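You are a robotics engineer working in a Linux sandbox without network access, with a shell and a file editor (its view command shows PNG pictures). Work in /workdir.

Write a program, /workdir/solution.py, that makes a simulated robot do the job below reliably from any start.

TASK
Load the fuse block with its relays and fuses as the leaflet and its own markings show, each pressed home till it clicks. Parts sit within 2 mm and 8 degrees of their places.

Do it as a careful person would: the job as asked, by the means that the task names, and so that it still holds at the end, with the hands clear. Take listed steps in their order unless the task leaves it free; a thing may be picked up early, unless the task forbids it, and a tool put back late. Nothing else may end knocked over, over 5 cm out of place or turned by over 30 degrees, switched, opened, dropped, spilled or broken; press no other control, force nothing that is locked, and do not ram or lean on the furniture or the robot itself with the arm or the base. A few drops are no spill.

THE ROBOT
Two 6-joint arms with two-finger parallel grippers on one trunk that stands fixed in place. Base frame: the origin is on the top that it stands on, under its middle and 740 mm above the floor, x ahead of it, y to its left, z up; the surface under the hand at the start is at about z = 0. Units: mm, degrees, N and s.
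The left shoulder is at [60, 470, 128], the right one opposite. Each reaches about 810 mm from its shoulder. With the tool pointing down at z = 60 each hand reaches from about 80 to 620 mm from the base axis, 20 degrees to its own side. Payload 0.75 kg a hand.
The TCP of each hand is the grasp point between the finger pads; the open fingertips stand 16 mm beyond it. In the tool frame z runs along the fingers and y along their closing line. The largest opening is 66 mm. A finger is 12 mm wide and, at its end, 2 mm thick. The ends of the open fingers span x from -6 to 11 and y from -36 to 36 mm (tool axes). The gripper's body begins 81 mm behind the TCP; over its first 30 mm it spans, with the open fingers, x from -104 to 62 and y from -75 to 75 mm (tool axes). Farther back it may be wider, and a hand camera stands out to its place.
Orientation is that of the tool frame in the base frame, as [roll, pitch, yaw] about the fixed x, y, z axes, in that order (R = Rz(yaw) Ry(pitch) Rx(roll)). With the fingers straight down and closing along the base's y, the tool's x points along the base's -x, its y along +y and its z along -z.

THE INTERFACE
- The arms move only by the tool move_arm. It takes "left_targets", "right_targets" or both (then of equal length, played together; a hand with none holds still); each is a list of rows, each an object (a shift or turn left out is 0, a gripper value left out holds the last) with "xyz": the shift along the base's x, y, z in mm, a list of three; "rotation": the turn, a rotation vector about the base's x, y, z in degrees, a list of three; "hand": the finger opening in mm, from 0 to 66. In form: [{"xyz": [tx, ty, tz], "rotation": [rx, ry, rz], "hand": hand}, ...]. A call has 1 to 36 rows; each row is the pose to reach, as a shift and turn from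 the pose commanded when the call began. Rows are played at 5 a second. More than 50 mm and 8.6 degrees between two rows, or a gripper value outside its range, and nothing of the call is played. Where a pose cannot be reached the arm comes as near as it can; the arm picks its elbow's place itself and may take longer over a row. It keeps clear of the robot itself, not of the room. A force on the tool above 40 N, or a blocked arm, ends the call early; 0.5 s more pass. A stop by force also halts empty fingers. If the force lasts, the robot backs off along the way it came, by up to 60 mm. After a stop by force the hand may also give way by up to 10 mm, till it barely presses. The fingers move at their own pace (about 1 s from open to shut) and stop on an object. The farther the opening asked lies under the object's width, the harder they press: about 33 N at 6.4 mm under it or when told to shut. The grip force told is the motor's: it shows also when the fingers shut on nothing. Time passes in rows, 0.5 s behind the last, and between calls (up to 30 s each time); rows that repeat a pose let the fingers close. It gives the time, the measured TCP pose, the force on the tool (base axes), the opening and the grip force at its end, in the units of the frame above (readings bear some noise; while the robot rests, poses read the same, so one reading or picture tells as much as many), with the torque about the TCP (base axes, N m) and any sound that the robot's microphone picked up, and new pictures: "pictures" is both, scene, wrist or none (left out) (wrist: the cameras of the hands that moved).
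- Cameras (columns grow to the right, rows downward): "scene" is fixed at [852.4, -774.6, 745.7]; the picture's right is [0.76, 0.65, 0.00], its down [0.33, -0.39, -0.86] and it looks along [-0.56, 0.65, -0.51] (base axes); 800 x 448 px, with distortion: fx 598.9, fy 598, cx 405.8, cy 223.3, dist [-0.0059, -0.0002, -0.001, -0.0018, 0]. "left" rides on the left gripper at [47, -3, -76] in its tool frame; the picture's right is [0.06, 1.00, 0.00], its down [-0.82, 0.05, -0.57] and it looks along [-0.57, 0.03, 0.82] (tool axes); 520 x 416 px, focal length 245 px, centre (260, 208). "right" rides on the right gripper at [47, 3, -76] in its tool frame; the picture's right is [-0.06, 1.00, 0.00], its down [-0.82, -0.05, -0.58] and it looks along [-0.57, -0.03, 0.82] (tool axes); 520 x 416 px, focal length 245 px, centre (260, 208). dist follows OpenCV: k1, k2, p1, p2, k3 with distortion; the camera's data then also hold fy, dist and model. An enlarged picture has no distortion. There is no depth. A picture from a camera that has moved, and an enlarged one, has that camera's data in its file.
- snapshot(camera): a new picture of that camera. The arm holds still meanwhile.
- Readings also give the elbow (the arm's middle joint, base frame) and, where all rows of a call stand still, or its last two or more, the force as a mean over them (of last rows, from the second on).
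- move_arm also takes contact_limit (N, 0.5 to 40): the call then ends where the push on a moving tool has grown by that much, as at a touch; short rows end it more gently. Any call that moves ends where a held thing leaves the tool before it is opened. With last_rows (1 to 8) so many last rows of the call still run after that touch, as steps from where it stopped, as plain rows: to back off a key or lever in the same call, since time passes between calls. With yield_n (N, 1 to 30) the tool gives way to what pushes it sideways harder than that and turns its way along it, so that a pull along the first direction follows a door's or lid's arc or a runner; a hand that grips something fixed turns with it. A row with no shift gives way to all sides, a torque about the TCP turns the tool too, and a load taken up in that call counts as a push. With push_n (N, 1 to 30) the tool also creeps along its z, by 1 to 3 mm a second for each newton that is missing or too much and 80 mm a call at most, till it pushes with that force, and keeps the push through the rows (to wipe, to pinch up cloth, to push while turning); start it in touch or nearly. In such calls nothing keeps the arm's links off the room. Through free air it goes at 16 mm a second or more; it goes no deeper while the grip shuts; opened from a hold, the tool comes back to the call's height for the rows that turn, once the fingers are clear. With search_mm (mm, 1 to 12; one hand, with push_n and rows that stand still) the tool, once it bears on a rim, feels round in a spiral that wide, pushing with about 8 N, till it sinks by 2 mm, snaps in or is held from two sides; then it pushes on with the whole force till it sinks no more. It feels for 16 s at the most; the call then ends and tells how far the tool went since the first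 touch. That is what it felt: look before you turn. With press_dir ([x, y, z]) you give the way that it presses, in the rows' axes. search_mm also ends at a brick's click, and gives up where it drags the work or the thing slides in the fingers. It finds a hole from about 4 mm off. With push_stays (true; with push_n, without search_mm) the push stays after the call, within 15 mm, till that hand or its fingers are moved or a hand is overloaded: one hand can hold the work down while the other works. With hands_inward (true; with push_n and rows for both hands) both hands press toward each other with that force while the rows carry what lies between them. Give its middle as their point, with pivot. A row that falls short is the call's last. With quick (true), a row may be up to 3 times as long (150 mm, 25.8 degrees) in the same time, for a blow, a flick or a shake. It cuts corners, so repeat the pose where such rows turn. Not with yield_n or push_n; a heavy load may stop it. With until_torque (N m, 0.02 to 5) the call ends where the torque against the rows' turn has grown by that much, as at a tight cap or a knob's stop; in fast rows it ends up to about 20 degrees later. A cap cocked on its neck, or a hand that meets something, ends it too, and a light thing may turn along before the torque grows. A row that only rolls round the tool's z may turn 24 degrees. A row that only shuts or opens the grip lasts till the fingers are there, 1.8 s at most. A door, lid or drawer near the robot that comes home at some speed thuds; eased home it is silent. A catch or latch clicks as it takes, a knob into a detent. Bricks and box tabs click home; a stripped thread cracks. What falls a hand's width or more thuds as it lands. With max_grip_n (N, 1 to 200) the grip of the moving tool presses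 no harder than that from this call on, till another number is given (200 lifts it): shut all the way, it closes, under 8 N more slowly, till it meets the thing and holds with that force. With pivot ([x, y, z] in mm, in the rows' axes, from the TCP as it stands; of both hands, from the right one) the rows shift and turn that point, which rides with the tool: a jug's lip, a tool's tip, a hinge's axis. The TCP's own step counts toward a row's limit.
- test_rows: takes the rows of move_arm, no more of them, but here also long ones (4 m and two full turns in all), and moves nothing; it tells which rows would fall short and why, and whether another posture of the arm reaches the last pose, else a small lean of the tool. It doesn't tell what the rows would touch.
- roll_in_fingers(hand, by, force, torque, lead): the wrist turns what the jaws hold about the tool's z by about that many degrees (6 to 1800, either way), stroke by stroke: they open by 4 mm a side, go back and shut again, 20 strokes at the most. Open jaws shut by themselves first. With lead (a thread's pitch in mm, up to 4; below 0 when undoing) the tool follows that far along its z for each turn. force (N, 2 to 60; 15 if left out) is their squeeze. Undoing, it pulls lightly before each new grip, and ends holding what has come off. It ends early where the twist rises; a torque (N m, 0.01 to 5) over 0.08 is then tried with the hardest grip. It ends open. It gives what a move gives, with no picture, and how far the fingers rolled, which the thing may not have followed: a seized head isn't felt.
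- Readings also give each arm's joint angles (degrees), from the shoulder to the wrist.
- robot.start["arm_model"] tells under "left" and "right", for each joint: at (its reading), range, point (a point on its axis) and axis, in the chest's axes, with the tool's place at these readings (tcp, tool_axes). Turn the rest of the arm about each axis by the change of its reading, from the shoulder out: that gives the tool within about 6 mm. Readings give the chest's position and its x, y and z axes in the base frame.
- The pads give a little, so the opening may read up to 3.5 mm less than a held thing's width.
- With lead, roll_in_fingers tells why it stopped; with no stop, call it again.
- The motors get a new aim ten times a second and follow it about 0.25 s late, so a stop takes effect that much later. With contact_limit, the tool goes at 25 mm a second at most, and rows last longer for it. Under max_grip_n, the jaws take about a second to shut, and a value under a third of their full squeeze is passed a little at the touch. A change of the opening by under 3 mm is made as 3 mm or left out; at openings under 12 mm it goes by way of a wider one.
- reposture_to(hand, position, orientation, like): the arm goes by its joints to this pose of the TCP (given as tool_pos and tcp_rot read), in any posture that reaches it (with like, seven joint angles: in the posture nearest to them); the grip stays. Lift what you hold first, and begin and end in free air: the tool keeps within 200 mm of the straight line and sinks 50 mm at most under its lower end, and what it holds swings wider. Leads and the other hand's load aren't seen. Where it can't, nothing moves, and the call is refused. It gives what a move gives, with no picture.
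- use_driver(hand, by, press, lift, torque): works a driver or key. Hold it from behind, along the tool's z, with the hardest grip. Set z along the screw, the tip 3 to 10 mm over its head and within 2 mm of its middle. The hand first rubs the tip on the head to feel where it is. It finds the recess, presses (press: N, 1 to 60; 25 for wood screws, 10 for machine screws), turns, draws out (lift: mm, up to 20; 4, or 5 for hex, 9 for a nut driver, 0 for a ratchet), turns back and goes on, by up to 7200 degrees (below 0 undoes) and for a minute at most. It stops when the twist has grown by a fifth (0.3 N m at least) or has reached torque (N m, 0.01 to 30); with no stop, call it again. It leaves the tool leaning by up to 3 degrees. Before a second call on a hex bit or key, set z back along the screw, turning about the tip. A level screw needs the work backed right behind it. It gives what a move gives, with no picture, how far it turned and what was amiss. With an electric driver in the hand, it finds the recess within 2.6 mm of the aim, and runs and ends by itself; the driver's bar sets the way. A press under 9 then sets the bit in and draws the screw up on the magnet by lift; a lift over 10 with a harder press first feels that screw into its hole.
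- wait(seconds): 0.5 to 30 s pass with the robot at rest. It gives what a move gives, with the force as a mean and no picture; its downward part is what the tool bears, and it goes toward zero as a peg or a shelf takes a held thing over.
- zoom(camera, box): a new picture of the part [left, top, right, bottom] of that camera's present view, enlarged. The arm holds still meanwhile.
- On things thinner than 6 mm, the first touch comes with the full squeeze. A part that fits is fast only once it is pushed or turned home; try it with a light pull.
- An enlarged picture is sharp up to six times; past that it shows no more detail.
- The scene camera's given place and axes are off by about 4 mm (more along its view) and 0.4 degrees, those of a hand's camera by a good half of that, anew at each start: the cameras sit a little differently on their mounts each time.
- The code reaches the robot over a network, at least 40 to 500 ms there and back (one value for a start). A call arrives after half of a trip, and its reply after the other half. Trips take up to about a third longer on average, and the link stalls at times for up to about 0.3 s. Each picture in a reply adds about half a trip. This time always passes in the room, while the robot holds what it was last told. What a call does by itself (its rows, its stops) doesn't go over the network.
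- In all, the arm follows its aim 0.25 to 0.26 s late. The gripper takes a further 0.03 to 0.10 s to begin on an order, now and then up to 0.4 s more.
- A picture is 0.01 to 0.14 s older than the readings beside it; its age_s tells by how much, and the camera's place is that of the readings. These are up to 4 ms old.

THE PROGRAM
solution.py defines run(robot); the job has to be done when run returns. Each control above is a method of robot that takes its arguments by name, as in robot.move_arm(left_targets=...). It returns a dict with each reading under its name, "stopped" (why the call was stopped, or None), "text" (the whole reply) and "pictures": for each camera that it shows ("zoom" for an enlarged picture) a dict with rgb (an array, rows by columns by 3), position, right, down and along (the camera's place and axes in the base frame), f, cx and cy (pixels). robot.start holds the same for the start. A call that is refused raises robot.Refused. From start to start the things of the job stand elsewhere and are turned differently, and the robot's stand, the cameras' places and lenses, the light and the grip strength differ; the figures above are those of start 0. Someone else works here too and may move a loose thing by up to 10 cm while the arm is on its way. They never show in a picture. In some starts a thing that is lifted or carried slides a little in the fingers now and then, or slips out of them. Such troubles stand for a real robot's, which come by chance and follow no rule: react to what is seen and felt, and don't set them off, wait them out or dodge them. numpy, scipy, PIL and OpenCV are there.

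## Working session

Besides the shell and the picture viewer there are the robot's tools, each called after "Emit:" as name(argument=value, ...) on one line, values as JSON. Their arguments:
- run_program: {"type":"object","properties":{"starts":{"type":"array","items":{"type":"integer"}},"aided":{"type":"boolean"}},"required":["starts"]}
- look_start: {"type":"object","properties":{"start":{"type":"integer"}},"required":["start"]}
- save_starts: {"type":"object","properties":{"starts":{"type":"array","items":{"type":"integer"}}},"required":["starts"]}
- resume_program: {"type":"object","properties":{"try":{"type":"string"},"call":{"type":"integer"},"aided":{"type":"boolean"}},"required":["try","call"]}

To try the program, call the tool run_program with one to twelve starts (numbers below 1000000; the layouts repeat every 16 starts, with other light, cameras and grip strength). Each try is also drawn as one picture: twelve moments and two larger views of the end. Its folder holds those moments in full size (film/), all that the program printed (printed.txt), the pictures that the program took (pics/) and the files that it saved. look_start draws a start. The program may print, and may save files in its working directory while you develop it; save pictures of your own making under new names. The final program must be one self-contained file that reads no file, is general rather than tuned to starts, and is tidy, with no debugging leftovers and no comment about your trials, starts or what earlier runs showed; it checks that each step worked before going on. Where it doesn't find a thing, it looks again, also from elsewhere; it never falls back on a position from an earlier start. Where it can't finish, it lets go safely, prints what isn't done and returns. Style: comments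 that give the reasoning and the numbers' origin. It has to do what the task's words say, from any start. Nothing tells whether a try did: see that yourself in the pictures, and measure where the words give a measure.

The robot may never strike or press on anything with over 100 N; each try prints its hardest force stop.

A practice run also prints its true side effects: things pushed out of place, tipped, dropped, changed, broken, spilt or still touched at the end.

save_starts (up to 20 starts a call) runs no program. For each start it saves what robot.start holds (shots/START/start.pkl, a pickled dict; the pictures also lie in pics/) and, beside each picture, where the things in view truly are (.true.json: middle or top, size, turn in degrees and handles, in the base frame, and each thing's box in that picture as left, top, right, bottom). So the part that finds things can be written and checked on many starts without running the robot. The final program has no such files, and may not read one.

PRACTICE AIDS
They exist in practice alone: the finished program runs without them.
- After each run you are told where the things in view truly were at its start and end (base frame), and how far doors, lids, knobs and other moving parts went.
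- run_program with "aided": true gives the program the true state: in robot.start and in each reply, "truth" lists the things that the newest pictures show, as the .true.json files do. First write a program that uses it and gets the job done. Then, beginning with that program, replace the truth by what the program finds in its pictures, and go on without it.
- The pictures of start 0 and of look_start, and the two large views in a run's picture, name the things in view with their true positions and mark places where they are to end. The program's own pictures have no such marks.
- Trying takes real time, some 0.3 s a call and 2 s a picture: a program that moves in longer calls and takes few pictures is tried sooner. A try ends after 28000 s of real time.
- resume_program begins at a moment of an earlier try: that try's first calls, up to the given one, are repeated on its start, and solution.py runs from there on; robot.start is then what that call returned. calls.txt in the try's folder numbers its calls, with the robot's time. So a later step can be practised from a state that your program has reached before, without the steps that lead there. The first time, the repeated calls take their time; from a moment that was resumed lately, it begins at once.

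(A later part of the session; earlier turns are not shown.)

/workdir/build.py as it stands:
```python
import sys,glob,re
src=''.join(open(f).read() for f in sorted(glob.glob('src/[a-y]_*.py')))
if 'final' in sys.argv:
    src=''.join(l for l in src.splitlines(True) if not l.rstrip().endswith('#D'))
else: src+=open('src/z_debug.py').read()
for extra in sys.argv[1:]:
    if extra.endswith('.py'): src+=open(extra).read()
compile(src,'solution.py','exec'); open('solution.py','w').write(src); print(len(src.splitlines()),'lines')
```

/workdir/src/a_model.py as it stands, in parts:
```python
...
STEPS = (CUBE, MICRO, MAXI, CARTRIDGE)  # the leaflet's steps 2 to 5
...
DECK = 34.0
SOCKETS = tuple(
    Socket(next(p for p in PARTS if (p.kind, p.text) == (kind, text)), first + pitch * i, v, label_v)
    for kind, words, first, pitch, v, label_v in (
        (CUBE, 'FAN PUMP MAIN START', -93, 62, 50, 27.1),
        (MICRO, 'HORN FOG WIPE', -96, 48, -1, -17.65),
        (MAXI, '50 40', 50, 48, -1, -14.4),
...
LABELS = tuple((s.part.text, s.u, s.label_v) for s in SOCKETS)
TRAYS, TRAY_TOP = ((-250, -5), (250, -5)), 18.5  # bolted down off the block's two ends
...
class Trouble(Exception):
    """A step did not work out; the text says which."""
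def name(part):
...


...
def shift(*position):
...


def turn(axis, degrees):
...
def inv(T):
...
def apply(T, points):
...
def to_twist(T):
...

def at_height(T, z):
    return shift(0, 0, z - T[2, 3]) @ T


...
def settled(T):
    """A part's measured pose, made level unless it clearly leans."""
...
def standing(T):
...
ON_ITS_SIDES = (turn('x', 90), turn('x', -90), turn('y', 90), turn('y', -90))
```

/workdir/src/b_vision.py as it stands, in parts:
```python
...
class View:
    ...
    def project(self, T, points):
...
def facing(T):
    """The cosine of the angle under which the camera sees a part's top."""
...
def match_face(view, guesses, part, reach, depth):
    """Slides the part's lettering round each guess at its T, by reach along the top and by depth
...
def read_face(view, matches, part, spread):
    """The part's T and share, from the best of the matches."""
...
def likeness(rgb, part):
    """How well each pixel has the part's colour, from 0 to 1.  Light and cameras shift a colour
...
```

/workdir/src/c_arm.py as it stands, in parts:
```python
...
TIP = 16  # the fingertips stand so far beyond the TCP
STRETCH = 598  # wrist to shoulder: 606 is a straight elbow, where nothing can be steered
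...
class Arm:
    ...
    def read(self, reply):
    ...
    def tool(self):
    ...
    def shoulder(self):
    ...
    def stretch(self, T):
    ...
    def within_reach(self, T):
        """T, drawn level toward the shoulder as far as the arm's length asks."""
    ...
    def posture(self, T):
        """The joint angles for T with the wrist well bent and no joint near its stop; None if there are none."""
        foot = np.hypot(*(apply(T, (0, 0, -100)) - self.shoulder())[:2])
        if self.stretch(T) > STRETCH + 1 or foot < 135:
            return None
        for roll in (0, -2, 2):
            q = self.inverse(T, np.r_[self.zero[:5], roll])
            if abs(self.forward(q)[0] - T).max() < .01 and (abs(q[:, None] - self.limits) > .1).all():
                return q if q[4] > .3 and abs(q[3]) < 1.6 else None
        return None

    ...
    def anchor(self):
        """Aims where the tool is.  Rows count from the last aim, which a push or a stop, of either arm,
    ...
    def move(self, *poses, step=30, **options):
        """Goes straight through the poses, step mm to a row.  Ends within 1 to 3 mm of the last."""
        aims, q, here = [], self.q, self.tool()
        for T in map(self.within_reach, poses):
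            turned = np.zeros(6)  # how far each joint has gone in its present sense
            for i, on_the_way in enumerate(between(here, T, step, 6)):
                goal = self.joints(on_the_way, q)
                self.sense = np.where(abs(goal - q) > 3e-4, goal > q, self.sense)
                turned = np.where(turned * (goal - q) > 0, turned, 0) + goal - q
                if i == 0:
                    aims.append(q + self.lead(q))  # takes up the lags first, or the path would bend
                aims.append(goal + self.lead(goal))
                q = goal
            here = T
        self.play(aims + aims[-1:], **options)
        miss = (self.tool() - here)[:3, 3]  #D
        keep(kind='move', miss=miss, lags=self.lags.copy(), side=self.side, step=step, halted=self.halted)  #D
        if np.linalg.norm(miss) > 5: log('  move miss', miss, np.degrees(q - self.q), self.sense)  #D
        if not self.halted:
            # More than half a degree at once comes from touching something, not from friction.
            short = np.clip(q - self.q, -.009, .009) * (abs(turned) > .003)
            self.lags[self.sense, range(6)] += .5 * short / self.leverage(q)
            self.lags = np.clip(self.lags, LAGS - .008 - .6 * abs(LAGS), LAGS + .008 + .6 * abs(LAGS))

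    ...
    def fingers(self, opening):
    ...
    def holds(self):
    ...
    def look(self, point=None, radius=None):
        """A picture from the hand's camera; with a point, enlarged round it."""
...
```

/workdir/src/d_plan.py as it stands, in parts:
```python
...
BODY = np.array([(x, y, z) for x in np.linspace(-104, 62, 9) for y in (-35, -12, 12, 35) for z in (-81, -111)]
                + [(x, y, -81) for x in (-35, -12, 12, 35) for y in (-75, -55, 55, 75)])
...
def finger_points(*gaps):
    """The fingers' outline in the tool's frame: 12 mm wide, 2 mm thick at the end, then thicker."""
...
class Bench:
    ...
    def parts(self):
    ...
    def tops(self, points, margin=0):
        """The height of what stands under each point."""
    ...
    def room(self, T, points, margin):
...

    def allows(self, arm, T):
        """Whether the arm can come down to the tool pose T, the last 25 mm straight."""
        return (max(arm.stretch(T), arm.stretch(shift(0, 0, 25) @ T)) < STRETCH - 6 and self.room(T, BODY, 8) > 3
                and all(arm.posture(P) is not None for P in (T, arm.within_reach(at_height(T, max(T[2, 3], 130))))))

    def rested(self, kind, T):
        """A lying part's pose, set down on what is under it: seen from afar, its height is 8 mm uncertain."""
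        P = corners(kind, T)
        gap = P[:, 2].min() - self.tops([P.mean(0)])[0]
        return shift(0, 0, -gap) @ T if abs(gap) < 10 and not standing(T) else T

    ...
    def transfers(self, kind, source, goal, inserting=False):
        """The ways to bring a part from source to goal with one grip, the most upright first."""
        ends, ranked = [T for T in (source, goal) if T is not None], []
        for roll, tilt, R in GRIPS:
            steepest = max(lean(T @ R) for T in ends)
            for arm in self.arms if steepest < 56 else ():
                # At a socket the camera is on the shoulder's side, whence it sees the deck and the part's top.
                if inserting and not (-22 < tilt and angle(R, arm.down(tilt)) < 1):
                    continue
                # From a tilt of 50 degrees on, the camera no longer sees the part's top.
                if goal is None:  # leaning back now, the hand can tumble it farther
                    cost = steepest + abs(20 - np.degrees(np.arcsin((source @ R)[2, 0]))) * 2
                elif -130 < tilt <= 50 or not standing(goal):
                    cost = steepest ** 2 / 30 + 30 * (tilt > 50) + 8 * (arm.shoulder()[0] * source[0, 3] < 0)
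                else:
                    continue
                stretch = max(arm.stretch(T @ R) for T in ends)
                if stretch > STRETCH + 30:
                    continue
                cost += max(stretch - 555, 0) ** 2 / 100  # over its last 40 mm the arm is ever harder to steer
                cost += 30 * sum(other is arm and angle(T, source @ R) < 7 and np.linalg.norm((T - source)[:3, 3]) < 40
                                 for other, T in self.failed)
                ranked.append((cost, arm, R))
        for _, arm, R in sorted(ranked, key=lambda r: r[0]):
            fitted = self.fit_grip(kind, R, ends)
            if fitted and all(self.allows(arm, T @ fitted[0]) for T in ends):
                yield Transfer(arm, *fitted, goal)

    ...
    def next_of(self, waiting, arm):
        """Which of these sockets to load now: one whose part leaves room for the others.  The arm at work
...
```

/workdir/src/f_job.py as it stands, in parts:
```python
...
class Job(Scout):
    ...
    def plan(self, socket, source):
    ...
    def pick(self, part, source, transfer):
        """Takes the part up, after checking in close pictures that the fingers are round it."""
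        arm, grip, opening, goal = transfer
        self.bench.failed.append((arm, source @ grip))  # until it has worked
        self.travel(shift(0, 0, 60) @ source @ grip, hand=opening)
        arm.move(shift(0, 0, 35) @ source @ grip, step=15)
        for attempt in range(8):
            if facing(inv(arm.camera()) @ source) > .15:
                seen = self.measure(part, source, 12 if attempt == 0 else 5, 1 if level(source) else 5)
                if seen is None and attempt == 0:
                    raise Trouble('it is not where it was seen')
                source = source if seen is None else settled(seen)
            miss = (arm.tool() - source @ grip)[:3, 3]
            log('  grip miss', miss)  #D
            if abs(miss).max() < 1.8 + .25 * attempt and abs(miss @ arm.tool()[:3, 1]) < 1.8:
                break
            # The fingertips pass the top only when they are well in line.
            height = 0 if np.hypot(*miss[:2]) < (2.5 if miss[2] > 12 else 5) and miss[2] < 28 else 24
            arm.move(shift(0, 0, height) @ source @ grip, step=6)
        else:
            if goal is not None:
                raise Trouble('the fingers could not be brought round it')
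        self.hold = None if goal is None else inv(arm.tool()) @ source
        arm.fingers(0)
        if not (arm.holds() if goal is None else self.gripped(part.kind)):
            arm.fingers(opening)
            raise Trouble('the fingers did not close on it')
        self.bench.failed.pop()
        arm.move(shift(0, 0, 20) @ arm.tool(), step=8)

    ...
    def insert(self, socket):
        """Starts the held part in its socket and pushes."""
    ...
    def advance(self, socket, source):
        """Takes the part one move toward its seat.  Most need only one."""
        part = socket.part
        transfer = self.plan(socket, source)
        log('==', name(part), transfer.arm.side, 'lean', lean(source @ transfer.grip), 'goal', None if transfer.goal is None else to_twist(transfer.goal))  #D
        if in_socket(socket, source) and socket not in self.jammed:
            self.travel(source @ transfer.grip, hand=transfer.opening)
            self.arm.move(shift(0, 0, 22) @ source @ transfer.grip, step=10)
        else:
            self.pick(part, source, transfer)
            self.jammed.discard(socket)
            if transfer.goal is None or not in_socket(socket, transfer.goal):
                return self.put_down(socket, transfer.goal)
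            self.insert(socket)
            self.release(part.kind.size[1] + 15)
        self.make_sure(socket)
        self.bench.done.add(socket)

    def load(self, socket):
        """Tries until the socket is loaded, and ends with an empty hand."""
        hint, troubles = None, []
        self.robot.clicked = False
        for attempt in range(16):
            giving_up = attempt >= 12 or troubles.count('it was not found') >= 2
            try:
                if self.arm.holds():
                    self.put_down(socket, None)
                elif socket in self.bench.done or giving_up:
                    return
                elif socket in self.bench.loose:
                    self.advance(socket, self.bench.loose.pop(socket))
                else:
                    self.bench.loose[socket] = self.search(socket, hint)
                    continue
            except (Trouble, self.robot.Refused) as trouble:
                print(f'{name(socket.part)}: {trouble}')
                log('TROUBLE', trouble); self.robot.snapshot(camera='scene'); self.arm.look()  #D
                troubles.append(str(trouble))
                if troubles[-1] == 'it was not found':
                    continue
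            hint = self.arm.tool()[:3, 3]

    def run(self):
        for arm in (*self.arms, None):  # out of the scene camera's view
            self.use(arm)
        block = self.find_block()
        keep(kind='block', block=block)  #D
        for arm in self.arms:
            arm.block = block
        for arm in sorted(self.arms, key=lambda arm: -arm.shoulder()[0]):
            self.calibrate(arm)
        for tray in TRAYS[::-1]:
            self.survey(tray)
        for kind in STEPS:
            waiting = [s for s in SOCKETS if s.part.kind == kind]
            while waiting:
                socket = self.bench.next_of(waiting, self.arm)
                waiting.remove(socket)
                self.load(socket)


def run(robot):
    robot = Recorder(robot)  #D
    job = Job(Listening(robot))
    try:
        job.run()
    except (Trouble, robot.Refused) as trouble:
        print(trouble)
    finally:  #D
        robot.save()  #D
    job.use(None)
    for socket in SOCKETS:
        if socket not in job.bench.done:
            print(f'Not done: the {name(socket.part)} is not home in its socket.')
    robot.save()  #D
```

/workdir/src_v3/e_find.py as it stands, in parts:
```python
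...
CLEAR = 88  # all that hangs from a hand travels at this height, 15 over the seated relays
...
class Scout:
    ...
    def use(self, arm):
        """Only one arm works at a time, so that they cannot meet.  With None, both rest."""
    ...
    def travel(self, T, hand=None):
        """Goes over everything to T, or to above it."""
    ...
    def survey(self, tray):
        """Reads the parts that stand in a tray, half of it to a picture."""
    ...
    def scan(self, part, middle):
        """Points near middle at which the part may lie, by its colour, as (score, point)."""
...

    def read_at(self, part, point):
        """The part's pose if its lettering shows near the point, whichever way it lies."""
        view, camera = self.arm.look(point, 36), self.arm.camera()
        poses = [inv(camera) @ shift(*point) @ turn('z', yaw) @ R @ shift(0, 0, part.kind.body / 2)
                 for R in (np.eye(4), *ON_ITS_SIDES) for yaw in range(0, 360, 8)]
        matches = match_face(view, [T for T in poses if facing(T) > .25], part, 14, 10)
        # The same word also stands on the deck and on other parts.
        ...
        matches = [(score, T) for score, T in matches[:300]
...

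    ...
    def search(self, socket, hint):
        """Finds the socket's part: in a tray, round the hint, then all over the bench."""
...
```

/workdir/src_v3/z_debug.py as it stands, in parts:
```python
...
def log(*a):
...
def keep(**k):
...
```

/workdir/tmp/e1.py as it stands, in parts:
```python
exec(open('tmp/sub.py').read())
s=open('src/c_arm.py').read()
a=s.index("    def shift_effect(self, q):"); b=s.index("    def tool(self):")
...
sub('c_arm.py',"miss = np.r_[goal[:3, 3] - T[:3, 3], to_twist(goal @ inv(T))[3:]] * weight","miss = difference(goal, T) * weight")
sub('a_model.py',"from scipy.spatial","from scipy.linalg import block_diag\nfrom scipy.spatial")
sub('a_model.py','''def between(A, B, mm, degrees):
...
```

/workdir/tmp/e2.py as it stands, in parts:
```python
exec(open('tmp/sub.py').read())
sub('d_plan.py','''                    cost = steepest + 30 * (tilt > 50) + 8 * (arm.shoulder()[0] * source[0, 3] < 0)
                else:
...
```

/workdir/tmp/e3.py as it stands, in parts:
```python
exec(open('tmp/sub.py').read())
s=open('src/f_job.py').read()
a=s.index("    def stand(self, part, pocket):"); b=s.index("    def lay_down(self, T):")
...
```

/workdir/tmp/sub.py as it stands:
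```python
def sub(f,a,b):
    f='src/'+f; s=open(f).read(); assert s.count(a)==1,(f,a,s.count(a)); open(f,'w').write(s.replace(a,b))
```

```bash
cd /workdir && cat > tmp/body.py <<'EOF'
exec(open('tmp/off.py').read().split("if __name__")[0])
import re,collections
from scipy.optimize import minimize
D=pickle.load(open('runs/023_start0/body.pkl','rb'))
print(collections.Counter(re.search(r'joint \d',t).group(0) for _,_,t in D if 'joint' in t))
print(np.sort([round(np.degrees(q[5]-q[0])) for _,q,t in D if 'joint' in t])[::6])
D=[d for d in D if 'joint' not in d[2]]
bad=np.array([bool(re.search(r'row [\d, ]*8 \(',t)) for _,_,t in D]); T=np.array([d[0] for d in D]); Q=np.array([d[1] for d in D])
foot=np.hypot(T[:,0,3]-60,T[:,1,3]+470); trunk=np.hypot(T[:,0,3],T[:,1,3])
def pts(P): return np.einsum('nij,pj->npi',T[:,:3,:3],P)+T[:,None,:3,3]
W=pts(np.vstack([BODY,finger_points(66)]))
for nm,m,c0 in (('foot',trunk>220,(60,-470)),('trunk',(trunk<250)&(foot>260),(0,0))):
    def clear(x):
        r=np.hypot(W[...,0]-c0[0]-x[3],W[...,1]-c0[1])
        return np.maximum(r-x[0],np.minimum(W[...,2]-x[1],r-x[2])).min(1)
    def loss(x):
        c=clear(x)[m]; return np.logaddexp(0,np.where(bad[m],c,-c)/3).sum()
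    best=min((minimize(loss,np.array([r,h,r2,0.]),method='Powell') for h in (30,60,120,180) for r in (60,110) for r2 in (30,60)),key=lambda r:r.fun)
    print(nm,best.x,best.fun,m.sum(),bad[m].sum()); c=clear(best.x); print('false ok',np.sort(c[m&bad])[-12:],'false bad',np.sort(c[m&~bad])[:12])
EOF
python tmp/body.py
```

```text
Counter({'joint 6': 133})
[-292 -260 -252 -245 -233 -228 -224 -219 -218 -215 -213 -211 -207 -206 -204 -199 -197 -193 -186 -182 -169  184  219]
foot [118.1   87.97   8.71  -1.18] 70.4844299108183 595 121
false ok [ 0.63  1.03  1.62  2.27  6.02  6.72  8.84 10.54 10.6  11.86 13.03 14.64] false bad [-14.42 -10.17  -7.51  -3.8   -3.34  -2.57  -2.14  -1.85  -1.81  -1.54  -1.11  -0.93]
trunk [52.03 44.75 16.73  9.41] 38.77781585642133 191 46
false ok [-5.6  -4.25 -3.44 -1.21 -0.56  0.73  2.17  2.43  5.73  5.88  9.04 17.7 ] false bad [-15.02  -7.54  -6.69  -6.11  -5.59  -4.57  -0.09  -0.06   0.21   1.2    1.81   4.78]
```

```bash
cd /workdir && grep -c "test.*body" runs/016*/log.txt runs/021*/log.txt | grep -v ":0"; cat >> tmp/body.py <<'EOF'
m=trunk>220
print('spheres')
def clear(x):
    P=np.array([[0,0,x[0]],[x[1],0,x[2]],[x[3],0,x[4]]]); W=pts(P)
    r=np.hypot(W[...,0]-60,W[...,1]+470); d=np.hypot(np.maximum(r-x[8],0),np.maximum(W[...,2]-x[9],0))
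    return (d-x[5:8]).min(1)
def loss(x):
    c=clear(x)[m]; return np.logaddexp(0,np.where(bad[m],c,-c)/3).sum()
rng=np.random.default_rng(0)
best=min((minimize(loss,np.array([-10,-70,-110,20,-90,40,50,70,90,60])+rng.normal(0,15,10),method='BFGS') for _ in range(25)),key=lambda r:r.fun)
print(best.x,best.fun); c=clear(best.x); print('false ok',np.sort(c[m&bad])[-12:],'false bad',np.sort(c[m&~bad])[:12])
up=m&(T[:,2,2]<-.99)&(foot<175)
for i in np.where(up)[0][np.argsort(foot[up])]:
    d=(T[i,:2,3]-[60,-470])/foot[i]; print(round(foot[i]),T[i,2,3],round(np.degrees(np.arccos(-d@T[i,:2,0]))),'BAD'*int(bad[i]),end=' | ')
EOF
python tmp/body.py | tail -4
```

```text
runs/016_start26/log.txt:1
runs/021_start21/log.txt:2
runs/021_start22/log.txt:2
spheres
[112.42 -75.19 -97.18  -4.27 -69.76 139.86  44.27 261.15 -64.25 -20.48] 41.01631210331766
false ok [-2.62 -2.45 -1.4  -0.84 -0.05  1.43  2.59  5.47  6.16  9.59  9.65  9.76] false bad [-18.75  -8.87  -6.18  -6.17  -3.16  -1.88  -0.37  -0.06   1.84   2.11   3.64   4.48]
91 130.0 99  | 91 70.0 24 BAD | 92 70.0 68 BAD | 92 70.0 100 BAD | 92 130.0 48  | 93 130.0 125  | 94 130.0 113  | 95 20.0 135 BAD | 96 45.0 134 BAD | 97 105.0 90 BAD | 100 70.0 1 BAD | 102 20.0 161 BAD | 102 45.0 64 BAD | 103 30.0 24 BAD | 103 20.0 89 BAD | 107 105.0 132  | 107 45.0 124 BAD | 108 20.0 38 BAD | 108 130.0 23  | 110 30.0 53 BAD | 110 30.0 83 BAD | 111 20.0 63 BAD | 111 20.0 104 BAD | 111 130.0 75  | 113 105.0 63  | 113 20.0 60 BAD | 113 45.0 66 BAD | 114 20.0 75 BAD | 115 30.0 60 BAD | 116 20.0 1 BAD | 118 45.0 11 BAD | 118 70.0 87 BAD | 119 130.0 159  | 120 70.0 39 BAD | 121 45.0 92 BAD | 122 105.0 73 BAD | 123 70.0 6 BAD | 125 30.0 18 BAD | 125 45.0 54 BAD | 126 30.0 15 BAD | 127 20.0 120 BAD | 127 105.0 116  | 128 130.0 31  | 128 130.0 58  | 129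 70.0 43 BAD | 130 130.0 125  | 131 20.0 135 BAD | 131 105.0 13  | 134 20.0 13 BAD | 134 45.0 40 BAD | 134 45.0 90 BAD | 136 70.0 142 BAD | 136 45.0 48 BAD | 136 105.0 52  | 136 20.0 153 BAD | 136 105.0 38  | 140 130.0 120  | 141 20.0 104 BAD | 141 70.0 141 BAD | 143 130.0 165  | 144 130.0 153  | 144 30.0 80 BAD | 145 20.0 121 BAD | 147 105.0 60  | 148 105.0 50  | 149 20.0 117 BAD | 149 20.0 20 BAD | 149 30.0 29 BAD | 151 130.0 119  | 155 70.0 100 BAD | 157 70.0 29  | 160 105.0 27  | 162 130.0 28  | 164 70.0 103  | 167 20.0 116 BAD | 171 45.0 162  | 173 105.0 93  | 173 30.0 79 BAD | 
```

```bash
cd /workdir && cat > tmp/e4.py <<'EOF'
exec(open('tmp/sub.py').read())
# own body
sub('c_arm.py','''        foot = np.hypot(*(apply(T, (0, 0, -100)) - self.shoulder())[:2])
        if self.stretch(T) > STRETCH + 1 or foot < 135:
            return None
''','')
sub('d_plan.py','''    def allows(self, arm, T):
        """Whether the arm can come down to the tool pose T, the last 25 mm straight."""
        return (max(arm.stretch(T), arm.stretch(shift(0, 0, 25) @ T)) < STRETCH - 6 and self.room(T, BODY, 8) > 3
                and all(arm.posture(P) is not None for P in (T, arm.within_reach(at_height(T, max(T[2, 3], 130))))))
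''','''    def allows(self, arm, T):
        """Whether the arm can come down to the tool pose T, the last 25 mm straight.  As test_rows
        shows, the robot keeps its hands 120 mm from its feet, up to 90 high, and 60 from its trunk."""
        hand = apply(T, np.vstack([BODY, finger_points(66)]))
        return (max(arm.stretch(T), arm.stretch(shift(0, 0, 25) @ T)) < STRETCH - 6
                and ((apart(hand, arm.shoulder()) > 120) | (hand[:, 2] > 90)).all()
                and apart(hand, inv(arm.block)[:3, 3]).min() > 60 and self.room(T, BODY, 8) > 3
                and all(arm.posture(P) is not None for P in (T, arm.within_reach(at_height(T, max(T[2, 3], 130))))))
''')
sub('a_model.py','''def at_height(T, z):''','''def apart(a, b):
    """The level distance between points."""
    return np.linalg.norm(np.asarray(a)[..., :2] - np.asarray(b)[..., :2], axis=-1)


def at_height(T, z):''')
sub('d_plan.py','''                elif -130 < tilt <= 50 or not standing(goal):
                    cost = steepest ** 2 / 30 + 30 * (tilt > 50) + 8''','''                elif -110 < tilt <= 50:
                    cost = steepest ** 2 / 30 + 8''')
# a missed aim
sub('c_arm.py','''        if not self.halted:
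            # More than half''','''        if not self.halted and np.linalg.norm((self.tool() - here)[:3, 3]) > 8:
            self.halted = True
            self.anchor()  # a blocked arm's aim is shifted too
        if not self.halted:
            # More than half''')
sub('f_job.py','''            arm.move(shift(0, 0, height) @ source @ grip, step=6)
        else:
''','''            arm.move(shift(0, 0, height) @ source @ grip, step=6, contact_limit=20)
            if arm.halted:
                raise Trouble('something is in the way of the fingers')
        else:
''')
# the main loop
s=open('src/f_job.py').read()
a=s.index("    def load(self, socket):"); b=s.index("    def run(self):")
s=s[:a]+'''    def attempt(self, socket, step, *arguments):
        """Takes a step, and tells whether it worked out."""
        try:
            step(socket, *arguments)
            return True
        except (Trouble, self.robot.Refused) as trouble:
            print(f'{name(socket.part)}: {trouble}')
            log('TROUBLE', trouble); self.robot.snapshot(camera='scene'); self.arm.look()  #D
            return False

    def load(self, sockets):
        """Loads these sockets.  After each move the hand is empty, and a part that got away is looked for
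        at once, so that the hands can keep clear of it.  A lying part takes up to three moves."""
        bench, patience = self.bench, dict.fromkeys(sockets, 9)
        while waiting := [s for s in sockets if s not in bench.done and patience[s] > 0]:
            socket, hint = bench.next_of(waiting, self.arm), None
            if socket in bench.loose:
                patience[socket] -= 1 if self.attempt(socket, self.advance, bench.loose.pop(socket)) else 2
                for _ in range(3):
                    if self.arm.holds():
                        self.attempt(socket, self.put_down, None)
                if self.arm.holds():
                    raise Trouble('the hand could not be freed')
                hint = self.arm.tool()[:3, 3]
            if socket not in bench.done and socket not in bench.loose and not self.attempt(socket, self.search, hint):
                patience[socket] = 0

'''+s[b:]
a=s.index("        for kind in STEPS:\n            waiting"); b=s.index("\n\ndef run(robot):")
s=s[:a]+'''        for kind in STEPS:
            self.load([s for s in SOCKETS if s.part.kind == kind])
        self.load(SOCKETS)  # with the trays empty, a part that fell among others may lie free
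'''+s[b:]
open('src/f_job.py','w').write(s)
sub('f_job.py','''        part = socket.part
        transfer = self.plan(socket, source)
''','''        part, self.robot.clicked = socket.part, False
        transfer = self.plan(socket, source)
''')
s=open('src/e_find.py').read()
a=s.index("    def read_at(self, part, point):")
s=s[:a]+'''    def read_at(self, part, point, view):
        """The part's pose if its lettering shows near the point, whichever way it lies."""
        camera = self.arm.camera()
        poses = [inv(camera) @ shift(*point) @ turn('z', yaw) @ R @ shift(0, 0, part.kind.body / 2)
                 for R in (np.eye(4), *ON_ITS_SIDES) for yaw in range(0, 360, 8)]
        matches = match_face(view, [T for T in poses if facing(T) > .25], part, 14, 10)
        # The same word also stands on the deck and on other parts.
        others = view.project(inv(camera), [(u, v, DECK) for text, u, v in LABELS if text == part.text]
                              + [P[:3, 3] for other, P in self.bench.parts() if other.text == part.text])
        matches = [(score, T) for score, T in matches[:300]
                   if np.linalg.norm(others - view.project(T, (0, 0, 0)), axis=1).min() > 9 * view.f / T[2, 3]]
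        seen, share = read_face(view, matches, part, (10, 10, 10, 6, 6, 6))
        log('  read at', point, round(share, 2), (camera @ seen)[:3, 3], np.degrees(to_twist(camera @ seen)[3:]))  #D
        keep(kind='orbit', part=name(part), view=view, seen=seen, camera=camera, share=share, point=point)  #D
        return self.bench.rested(part.kind, settled(camera @ seen)) if share > .82 else None

    def walk_round(self, part, point):
        """Looks at the point from six sides, as far as the arms reach, until the part is read there.
        Gives its pose or None, and how well the point had its colour from all those sides."""
        unseen, colours = list(range(0, 360, 60)), []
        for arm in sorted(self.arms, key=lambda arm: arm is not self.arm):
            views = []
            for yaw in unseen:
                # From 90 mm aside the point shows between the open fingers.
                T = at_height(shift(*point) @ turn('z', yaw) @ shift(90, 0, 0) @ turn('x', 180), CLEAR + TIP)
                if self.bench.allows(arm, T) and self.bench.room(T, finger_points(66), 10) > 10:
                    views.append((arm.posture(T)[5], yaw, T))
            for _, yaw, T in sorted(views, key=lambda v: v[0]):
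                self.use(arm)
                self.travel(T, hand=66)
                unseen.remove(yaw)
                view = arm.look(point, 36)
                found = self.read_at(part, point, view)
                if found is not None:
                    return found, 1
                colours.append(likeness(view.plan(inv(arm.camera()), point, (10, 10), 1, view.rgb), part).mean())
        log('  colours', np.array(colours))  #D
        return None, np.percentile(colours or [0], 25)

    def search(self, socket, hint):
        """Finds the socket's part: in a tray, round the hint, then all over the bench."""
        part, loose, tried = socket.part, self.bench.loose, []
        log('SEARCH', name(part), hint)  #D
        for tray in TRAYS:
            if socket not in loose and (hint is None or apart(hint, tray) < 160):
                self.survey(tray)
        # A picture covers 110 mm along u and 400 along v.
        near = [] if hint is None else [(hint[0] + du, hint[1] + dv, 10) for du, dv in ((-110, 0), (0, 50), (0, -50), (110, 0))]
        for middles in (near, [(u, v, 10) for v in (0, -200) for u in range(-440, 441, 110)]):
            if socket in loose:
                return
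            spots = sorted((spot for middle in middles for spot in self.scan(part, middle)), key=lambda s: -s[0])
            log('  spots', spots[:6])  #D
            if hint is not None and self.bench.tops([hint])[0] >= DECK:  # there a dark part shows by its lettering alone
                spots.insert(0, (0, np.r_[hint[:2], self.bench.tops([hint])[0] + 12]))
            hidden = []
            for score, point in spots:
                if len(hidden) < 5 and all(apart(point, other) > 15 for other in tried):
                    tried.append(point)
                    found, colour = self.walk_round(part, point)
                    if found is not None:
                        loose[socket] = found
                        return
                    hidden.append((min(score, colour), point))
            plain, point = max(hidden, key=lambda h: h[0], default=(0, None))
            if plain > .2:  # its colour is plain to see, so it stands on its lettering
                loose[socket] = at_height(shift(*point) @ turn('x', 180), self.bench.tops([point])[0])
        if socket not in loose:
            raise Trouble('it was not found')
'''
open('src/e_find.py','w').write(s)
EOF
python tmp/e4.py; python build.py; (python tmp/off.py > tmp/o1b.txt &  python tmp/off2.py > tmp/o2b.txt; wait); cat tmp/o1b.txt tmp/o2b.txt | grep -e "[lr]-\|NONE\|via"
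```

```text
1515 lines
0 FAN:r0 PUMP:NONE MAIN:NONE START:NONE WIPE:r0 FOG:r0 HORN:r0 50:l0 60:l0 40:l0 20:l0 30:l16 40:l10 20:l6 50:l0 60:l0 30:l0 5.2
1 MAIN:l30 START:r10 FAN:r14 PUMP:NONE WIPE:r0 FOG:r0 HORN:r0 50:l0 60:l0 40:l0 20:l0 30:l8 40:l4 20:l0 50:l0 60:l0 30:l0 5.1
3 START:r-4 FAN:r0 PUMP:NONE MAIN:NONE WIPE:r0 FOG:r0 HORN:r0 50:l0 60:l0 40:l0 20:l0 30:l18 40:l14 20:l8 50:l2 60:l0 30:l0 5.0
5 FAN:l24o20 PUMP:r36 MAIN:r18 START:r22 WIPE:r24 FOG:l24o20 HORN:l14 50:r0 60:r0 40:r0 20:r0 30:r0 40:r0 20:r0 50:r0 30:r0 60:NONE 3.8
8 START:l18 MAIN:l4 PUMP:l0 FAN:l0 WIPE:l0 FOG:l0 HORN:l0 50:r0 60:r0 40:r0 20:r0 30:r-4 50:r24 60:r10 30:r0 40:NONE 20:NONE 6.7
9 START:r2 FAN:r0 PUMP:NONE MAIN:NONE WIPE:r0 FOG:r0 HORN:r0 50:l0 60:l0 40:l0 20:l0 30:l12 40:l6 20:l2 50:l0 60:l0 30:l0 5.3
10 START:l26 MAIN:l12 PUMP:l0 FAN:l0 WIPE:l4 FOG:l0 HORN:l0 50:r0 60:r0 40:r0 20:r0 20:r22 50:r8 30:r0 30:NONE 40:NONE 60:NONE 5.5
14 MAIN:l14 PUMP:l2 FAN:l0 START:r24o20 WIPE:l4 FOG:l0 HORN:l0 50:r0 60:r0 40:r0 20:r0 30:r0 40:r-14 50:r18 60:r2 30:r0 20:NONE 5.5
15 MAIN:l28 START:r10 FAN:r10 PUMP:NONE WIPE:r0 FOG:r0 HORN:r0 50:l0 60:l0 40:l0 20:l0 30:l6 40:l0 20:l0 50:l0 60:l0 30:l0 5.0
(324, -160, -97) FAN:l24 PUMP:r34 MAIN:r16 START:r22 FOG:r20 WIPE:r24 HORN:l16 50:r0 60:r0 40:r0 20:r0 30:r0 40:r0 20:r0 50:r0 30:r0 [via r0 [223. -85.]] 60:r0 4.2
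(350, -110, -85) PUMP:l24 FAN:l12 MAIN:r26 [via l0 [-223.   20.]] START:r26 WIPE:l26 FOG:l16 HORN:l6 50:r0 60:r0 40:r0 20:r0 30:r0 40:r0 20:r0 50:r0 60:r0 30:r0 4.5
(350, -170, -98) FAN:r30 MAIN:r18 START:r24 [via l0 [-223.   20.]] PUMP:r18 HORN:r14 FOG:r20 WIPE:r24 50:r0 60:r0 40:r0 20:r0 30:r0 40:r0 20:r0 50:r0 60:r0 30:r0 4.9
(355, -100, -97) PUMP:l30 FAN:l16 MAIN:r32 [via l0 [-223.   20.]] START:r32 WIPE:l26 FOG:l16 HORN:l8 50:r0 60:r0 40:r0 20:r0 30:r2 40:r0 20:r0 50:r0 60:r0 30:r0 4.1
(170, -90, -84) MAIN:l16 PUMP:l2 FAN:l0 START:r20 WIPE:l8 FOG:l0 HORN:l0 50:r0 60:r0 40:r0 20:r0 20:r20 50:r6 [via r0 [223. -85.]] 30:NONE [via r0 [223. -45.]] 40:r34 60:NONE 30:NONE 64.3
(170, -90, -97) MAIN:l18 PUMP:l6 FAN:l0 START:r18 WIPE:l8 FOG:l0 HORN:l0 50:r0 60:r0 40:r0 20:r0 30:r-14 [via r0 [223. -45.]] 40:NONE [via r0 [223. -45.]] 20:NONE 50:NONE 60:NONE 30:NONE 92.7
(140, 40, 95) MAIN:l32 START:r14 FAN:r30 [via r0 [-277.   20.]] PUMP:NONE WIPE:r0 FOG:r0 HORN:r0 50:l0 60:l0 40:l0 20:l0 30:l2 40:l0 20:l0 50:l0 60:l0 30:l0 9.7
(140, -40, 84) FAN:r0 [via r0 [-277.   20.]] PUMP:NONE [via r0 [-277.   20.]] MAIN:NONE [via r0 [-277.   20.]] START:NONE WIPE:r0 FOG:r0 HORN:r0 50:l0 60:l0 40:l0 20:l0 30:l20 40:l16 20:l10 50:l6 60:l0 30:l0 17.6
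```

```bash
cd /workdir && cat > tmp/e5.py <<'EOF'
exec(open('tmp/sub.py').read())
s=open('src/d_plan.py').read()
a=s.index("    def allows(self, arm, T):"); b=s.index("    def rested(")
s=s[:a]+'''    def allows(self, arm, T):
        """Whether the arm can come down to the tool pose T, the last 25 mm straight.  As test_rows
        shows, the robot keeps a hand out of these cylinders round its foot and its trunk."""
        hand, trunk = apply(T, np.vstack([BODY, finger_points(66)])), inv(arm.block)[:3, 3]
        return (max(arm.stretch(T), arm.stretch(shift(0, 0, 25) @ T)) < STRETCH - 6
                and not any(((apart(hand, axis) < radius) & (hand[:, 2] < top)).any()
                            for axis, radius, top in ((arm.shoulder(), 118, 88), (trunk, 60, 50)))
                and self.room(T, BODY, 8) > 3
                and all(arm.posture(P) is not None for P in (T, arm.within_reach(at_height(T, max(T[2, 3], 130))))))

'''+s[b:]
open('src/d_plan.py','w').write(s)
EOF
python tmp/e5.py; python build.py; (python tmp/off.py > tmp/o1b.txt &  python tmp/off2.py > tmp/o2b.txt; wait); cat tmp/o1b.txt tmp/o2b.txt | grep -e "[lr]-\|NONE\|via"; grep -h -A1 "test.*body" runs/016_start26/log.txt runs/021*/log.txt | cut -c1-200; python - <<'EOF'
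import pickle,glob,numpy as np
for f in sorted(glob.glob('/workdir/runs/01[6]*/log.pkl')+glob.glob('/workdir/runs/02[12]*/log.pkl')):
    B=[e for e in pickle.load(open(f,'rb')) if e['kind']=='block']
    if B: B=B[0]['block']; print(f.split('/')[-2],B[:2,3].round(),round(np.degrees(np.arctan2(B[1,0],B[0,0]))),'foot dist',[round(np.hypot(*((B@[u,v,0,1])[:2]-[60,-470]))) for u,v in((277,-85),(-277,70))])
EOF
```

```text
1516 lines
5 FAN:l24o20 PUMP:r36 MAIN:r18 START:r22 WIPE:r24 FOG:l24o20 HORN:l14 50:r0 60:r0 40:r0 20:r0 30:r0 40:r0 20:r0 50:r0 60:r-16 30:r0 3.8
10 START:l26 MAIN:l12 PUMP:l0 FAN:l0 WIPE:l4 FOG:l0 HORN:l0 50:r0 60:r0 40:r0 20:r0 30:r0 40:r0 20:r0 50:r0 30:r0 60:NONE 3.3
(324, -160, -97) FAN:l24 PUMP:r34 MAIN:r16 START:r22 FOG:r20 WIPE:r24 HORN:l16 50:r0 60:r0 40:r0 20:r0 30:r0 40:r0 20:r0 50:r0 30:r0 [via r0 [223. -85.]] 60:r0 4.1
(350, -110, -85) PUMP:l24 FAN:l12 MAIN:r26 [via l0 [-223.   20.]] START:r26 WIPE:l26 FOG:l16 HORN:l6 50:r0 60:r0 40:r0 20:r0 30:r0 40:r0 20:r0 50:r0 60:r0 30:r0 4.0
(350, -170, -98) FAN:r30 MAIN:r18 START:r24 [via l0 [-223.   20.]] PUMP:r18 HORN:r14 FOG:r20 WIPE:r24 50:r0 60:r0 40:r0 20:r0 30:r0 40:r0 20:r0 50:r0 60:r0 30:r0 4.4
(355, -100, -97) PUMP:l30 FAN:l16 MAIN:r32 [via l0 [-223.   20.]] START:r32 WIPE:l26 FOG:l16 HORN:l8 50:r0 60:r0 40:r0 20:r0 30:r2 40:r0 20:r0 50:r0 60:r0 30:r0 3.7
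(170, -90, -84) MAIN:l16 PUMP:l2 FAN:l0 START:r20 WIPE:l8 FOG:l0 HORN:l0 50:r0 60:r0 40:r0 20:r0 30:r0 40:r0 20:r0 50:r0 60:NONE 30:NONE 53.1
(170, -90, -97) MAIN:l18 PUMP:l6 FAN:l0 START:r18 WIPE:l8 FOG:l0 HORN:l0 50:r0 60:r0 40:r0 20:r0 30:r0 40:r0 20:r0 50:NONE 60:NONE 30:NONE 85.9
 454   test right hand would fall short: row 2 (row 2: the arm would meet the robot's body; short by 7.0 mm and 0.0 degrees; another posture of the arm reaches the last pose)
 455   test every row is in reach
--
 232   test right hand would fall short: row 2, 3 (row 2: the arm would meet the robot's body; short by 299.0 mm and 8.0 degrees; another posture of the arm reaches the last pose)
 234 == black micro relay WIPE right lean 24.0 goal [ 0.  -1.  73.3  0.   0.   0. ]
--
 622   test right hand would fall short: row 4 (row 4: the arm would meet the robot's body; short by 4.0 mm and 0.0 degrees; no clear posture reaches the last pose from here; it does with the tool tur
 624 == yellow cartridge fuse 60 right lean 2.0 goal [ -8.  -49.   61.3   0.    0.    0. ]
--
 197   test right hand would fall short: row 2, 3, 4 (row 2: the arm would meet the robot's body; short by 612.0 mm and 26.0 degrees; another posture of the arm reaches the last pose)
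 198   test right hand would fall short: row 2, 3, 4 (row 2: the arm would meet the robot's body; short by 594.0 mm and 28.0 degrees; another posture of the arm reaches the last pose)
 203 == green micro relay FOG left lean 26.0 goal [-48.   -1.   73.3   0.    0.    0. ]
016_start17 [160.  21.] 87 foot dist [789, 219]
016_start19 [167. -22.] 85 foot dist [748, 178]
016_start21 [ 324. -160.] -97 foot dist [154, 683]
016_start22 [ 338. -161.] -95 foot dist [174, 688]
016_start23 [ 339. -108.] -92 foot dist [205, 730]
016_start26 [188. -62.] -84 foot dist [144, 711]
016_start27 [205. -36.] -85 foot dist [173, 741]
016_start28 [182. -47.] -88 foot dist [151, 725]
016_start29 [ 339. -121.] -88 foot dist [216, 714]
016_start30 [172. -61.] -95 foot dist [141, 709]
021_start21 [ 324. -160.] -97 foot dist [154, 683]
021_start22 [ 338. -161.] -95 foot dist [174, 688]
021_start23 [ 339. -108.] -92 foot dist [205, 730]
022_start0 [159. -22.] 89 foot dist [748, 174]
022_start2 [184. -41.] -89 foot dist [157, 732]
```

```bash
cd /workdir && cat > tmp/e6.py <<'EOF'
exec(open('tmp/sub.py').read())
sub('d_plan.py','''    def allows(self, arm, T):
        """Whether the arm can come down to the tool pose T, the last 25 mm straight.  As test_rows
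        shows, the robot keeps a hand out of these cylinders round its foot and its trunk."""''','''    def allows(self, arm, T, foot=125):
        """Whether the arm can come down to the tool pose T, the last 25 mm straight.  By test_rows, the
        robot keeps a low hand 105 to 130 mm from the axis of its foot, and 60 from that of the trunk."""''')
sub('d_plan.py',"((arm.shoulder(), 118, 88),","((arm.shoulder(), foot, 90),")
sub('d_plan.py',"if fitted and all(self.allows(arm, T @ fitted[0]) for T in ends):","if fitted and all(self.allows(arm, T @ fitted[0], 105 if standing(source) else 125) for T in ends):")
EOF
python tmp/e6.py; python build.py; (python tmp/off.py > tmp/o1b.txt &  python tmp/off2.py > tmp/o2b.txt; wait); cat tmp/o1b.txt tmp/o2b.txt | grep -e "[lr]-\|NONE\|via"
```

```text
1516 lines
(350, -110, -85) PUMP:l24 FAN:l12 MAIN:r26 [via l0 [-223.   20.]] START:r26 WIPE:l26 FOG:l16 HORN:l6 50:r0 60:r0 40:r0 20:r0 30:r0 40:r0 20:r0 50:r0 60:r0 30:r0 3.9
(350, -170, -98) FAN:r30 MAIN:r18 START:r24 [via l0 [-223.   20.]] PUMP:r18 HORN:r14 FOG:r20 WIPE:r24 50:r0 60:r0 40:r0 20:r0 30:r0 40:r0 20:r0 50:r0 60:r0 30:r0 4.3
(355, -100, -97) PUMP:l30 FAN:l16 MAIN:r32 [via l0 [-223.   20.]] START:r32 WIPE:l26 FOG:l16 HORN:l8 50:r0 60:r0 40:r0 20:r0 30:r2 40:r0 20:r0 50:r0 60:r0 30:r0 3.5
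(170, -90, -84) MAIN:l16 PUMP:l2 FAN:l0 START:r20 WIPE:l8 FOG:l0 HORN:l0 50:r0 60:r0 40:r0 20:r0 30:r0 40:r0 20:r0 50:r0 30:r-8 60:NONE 28.1
```

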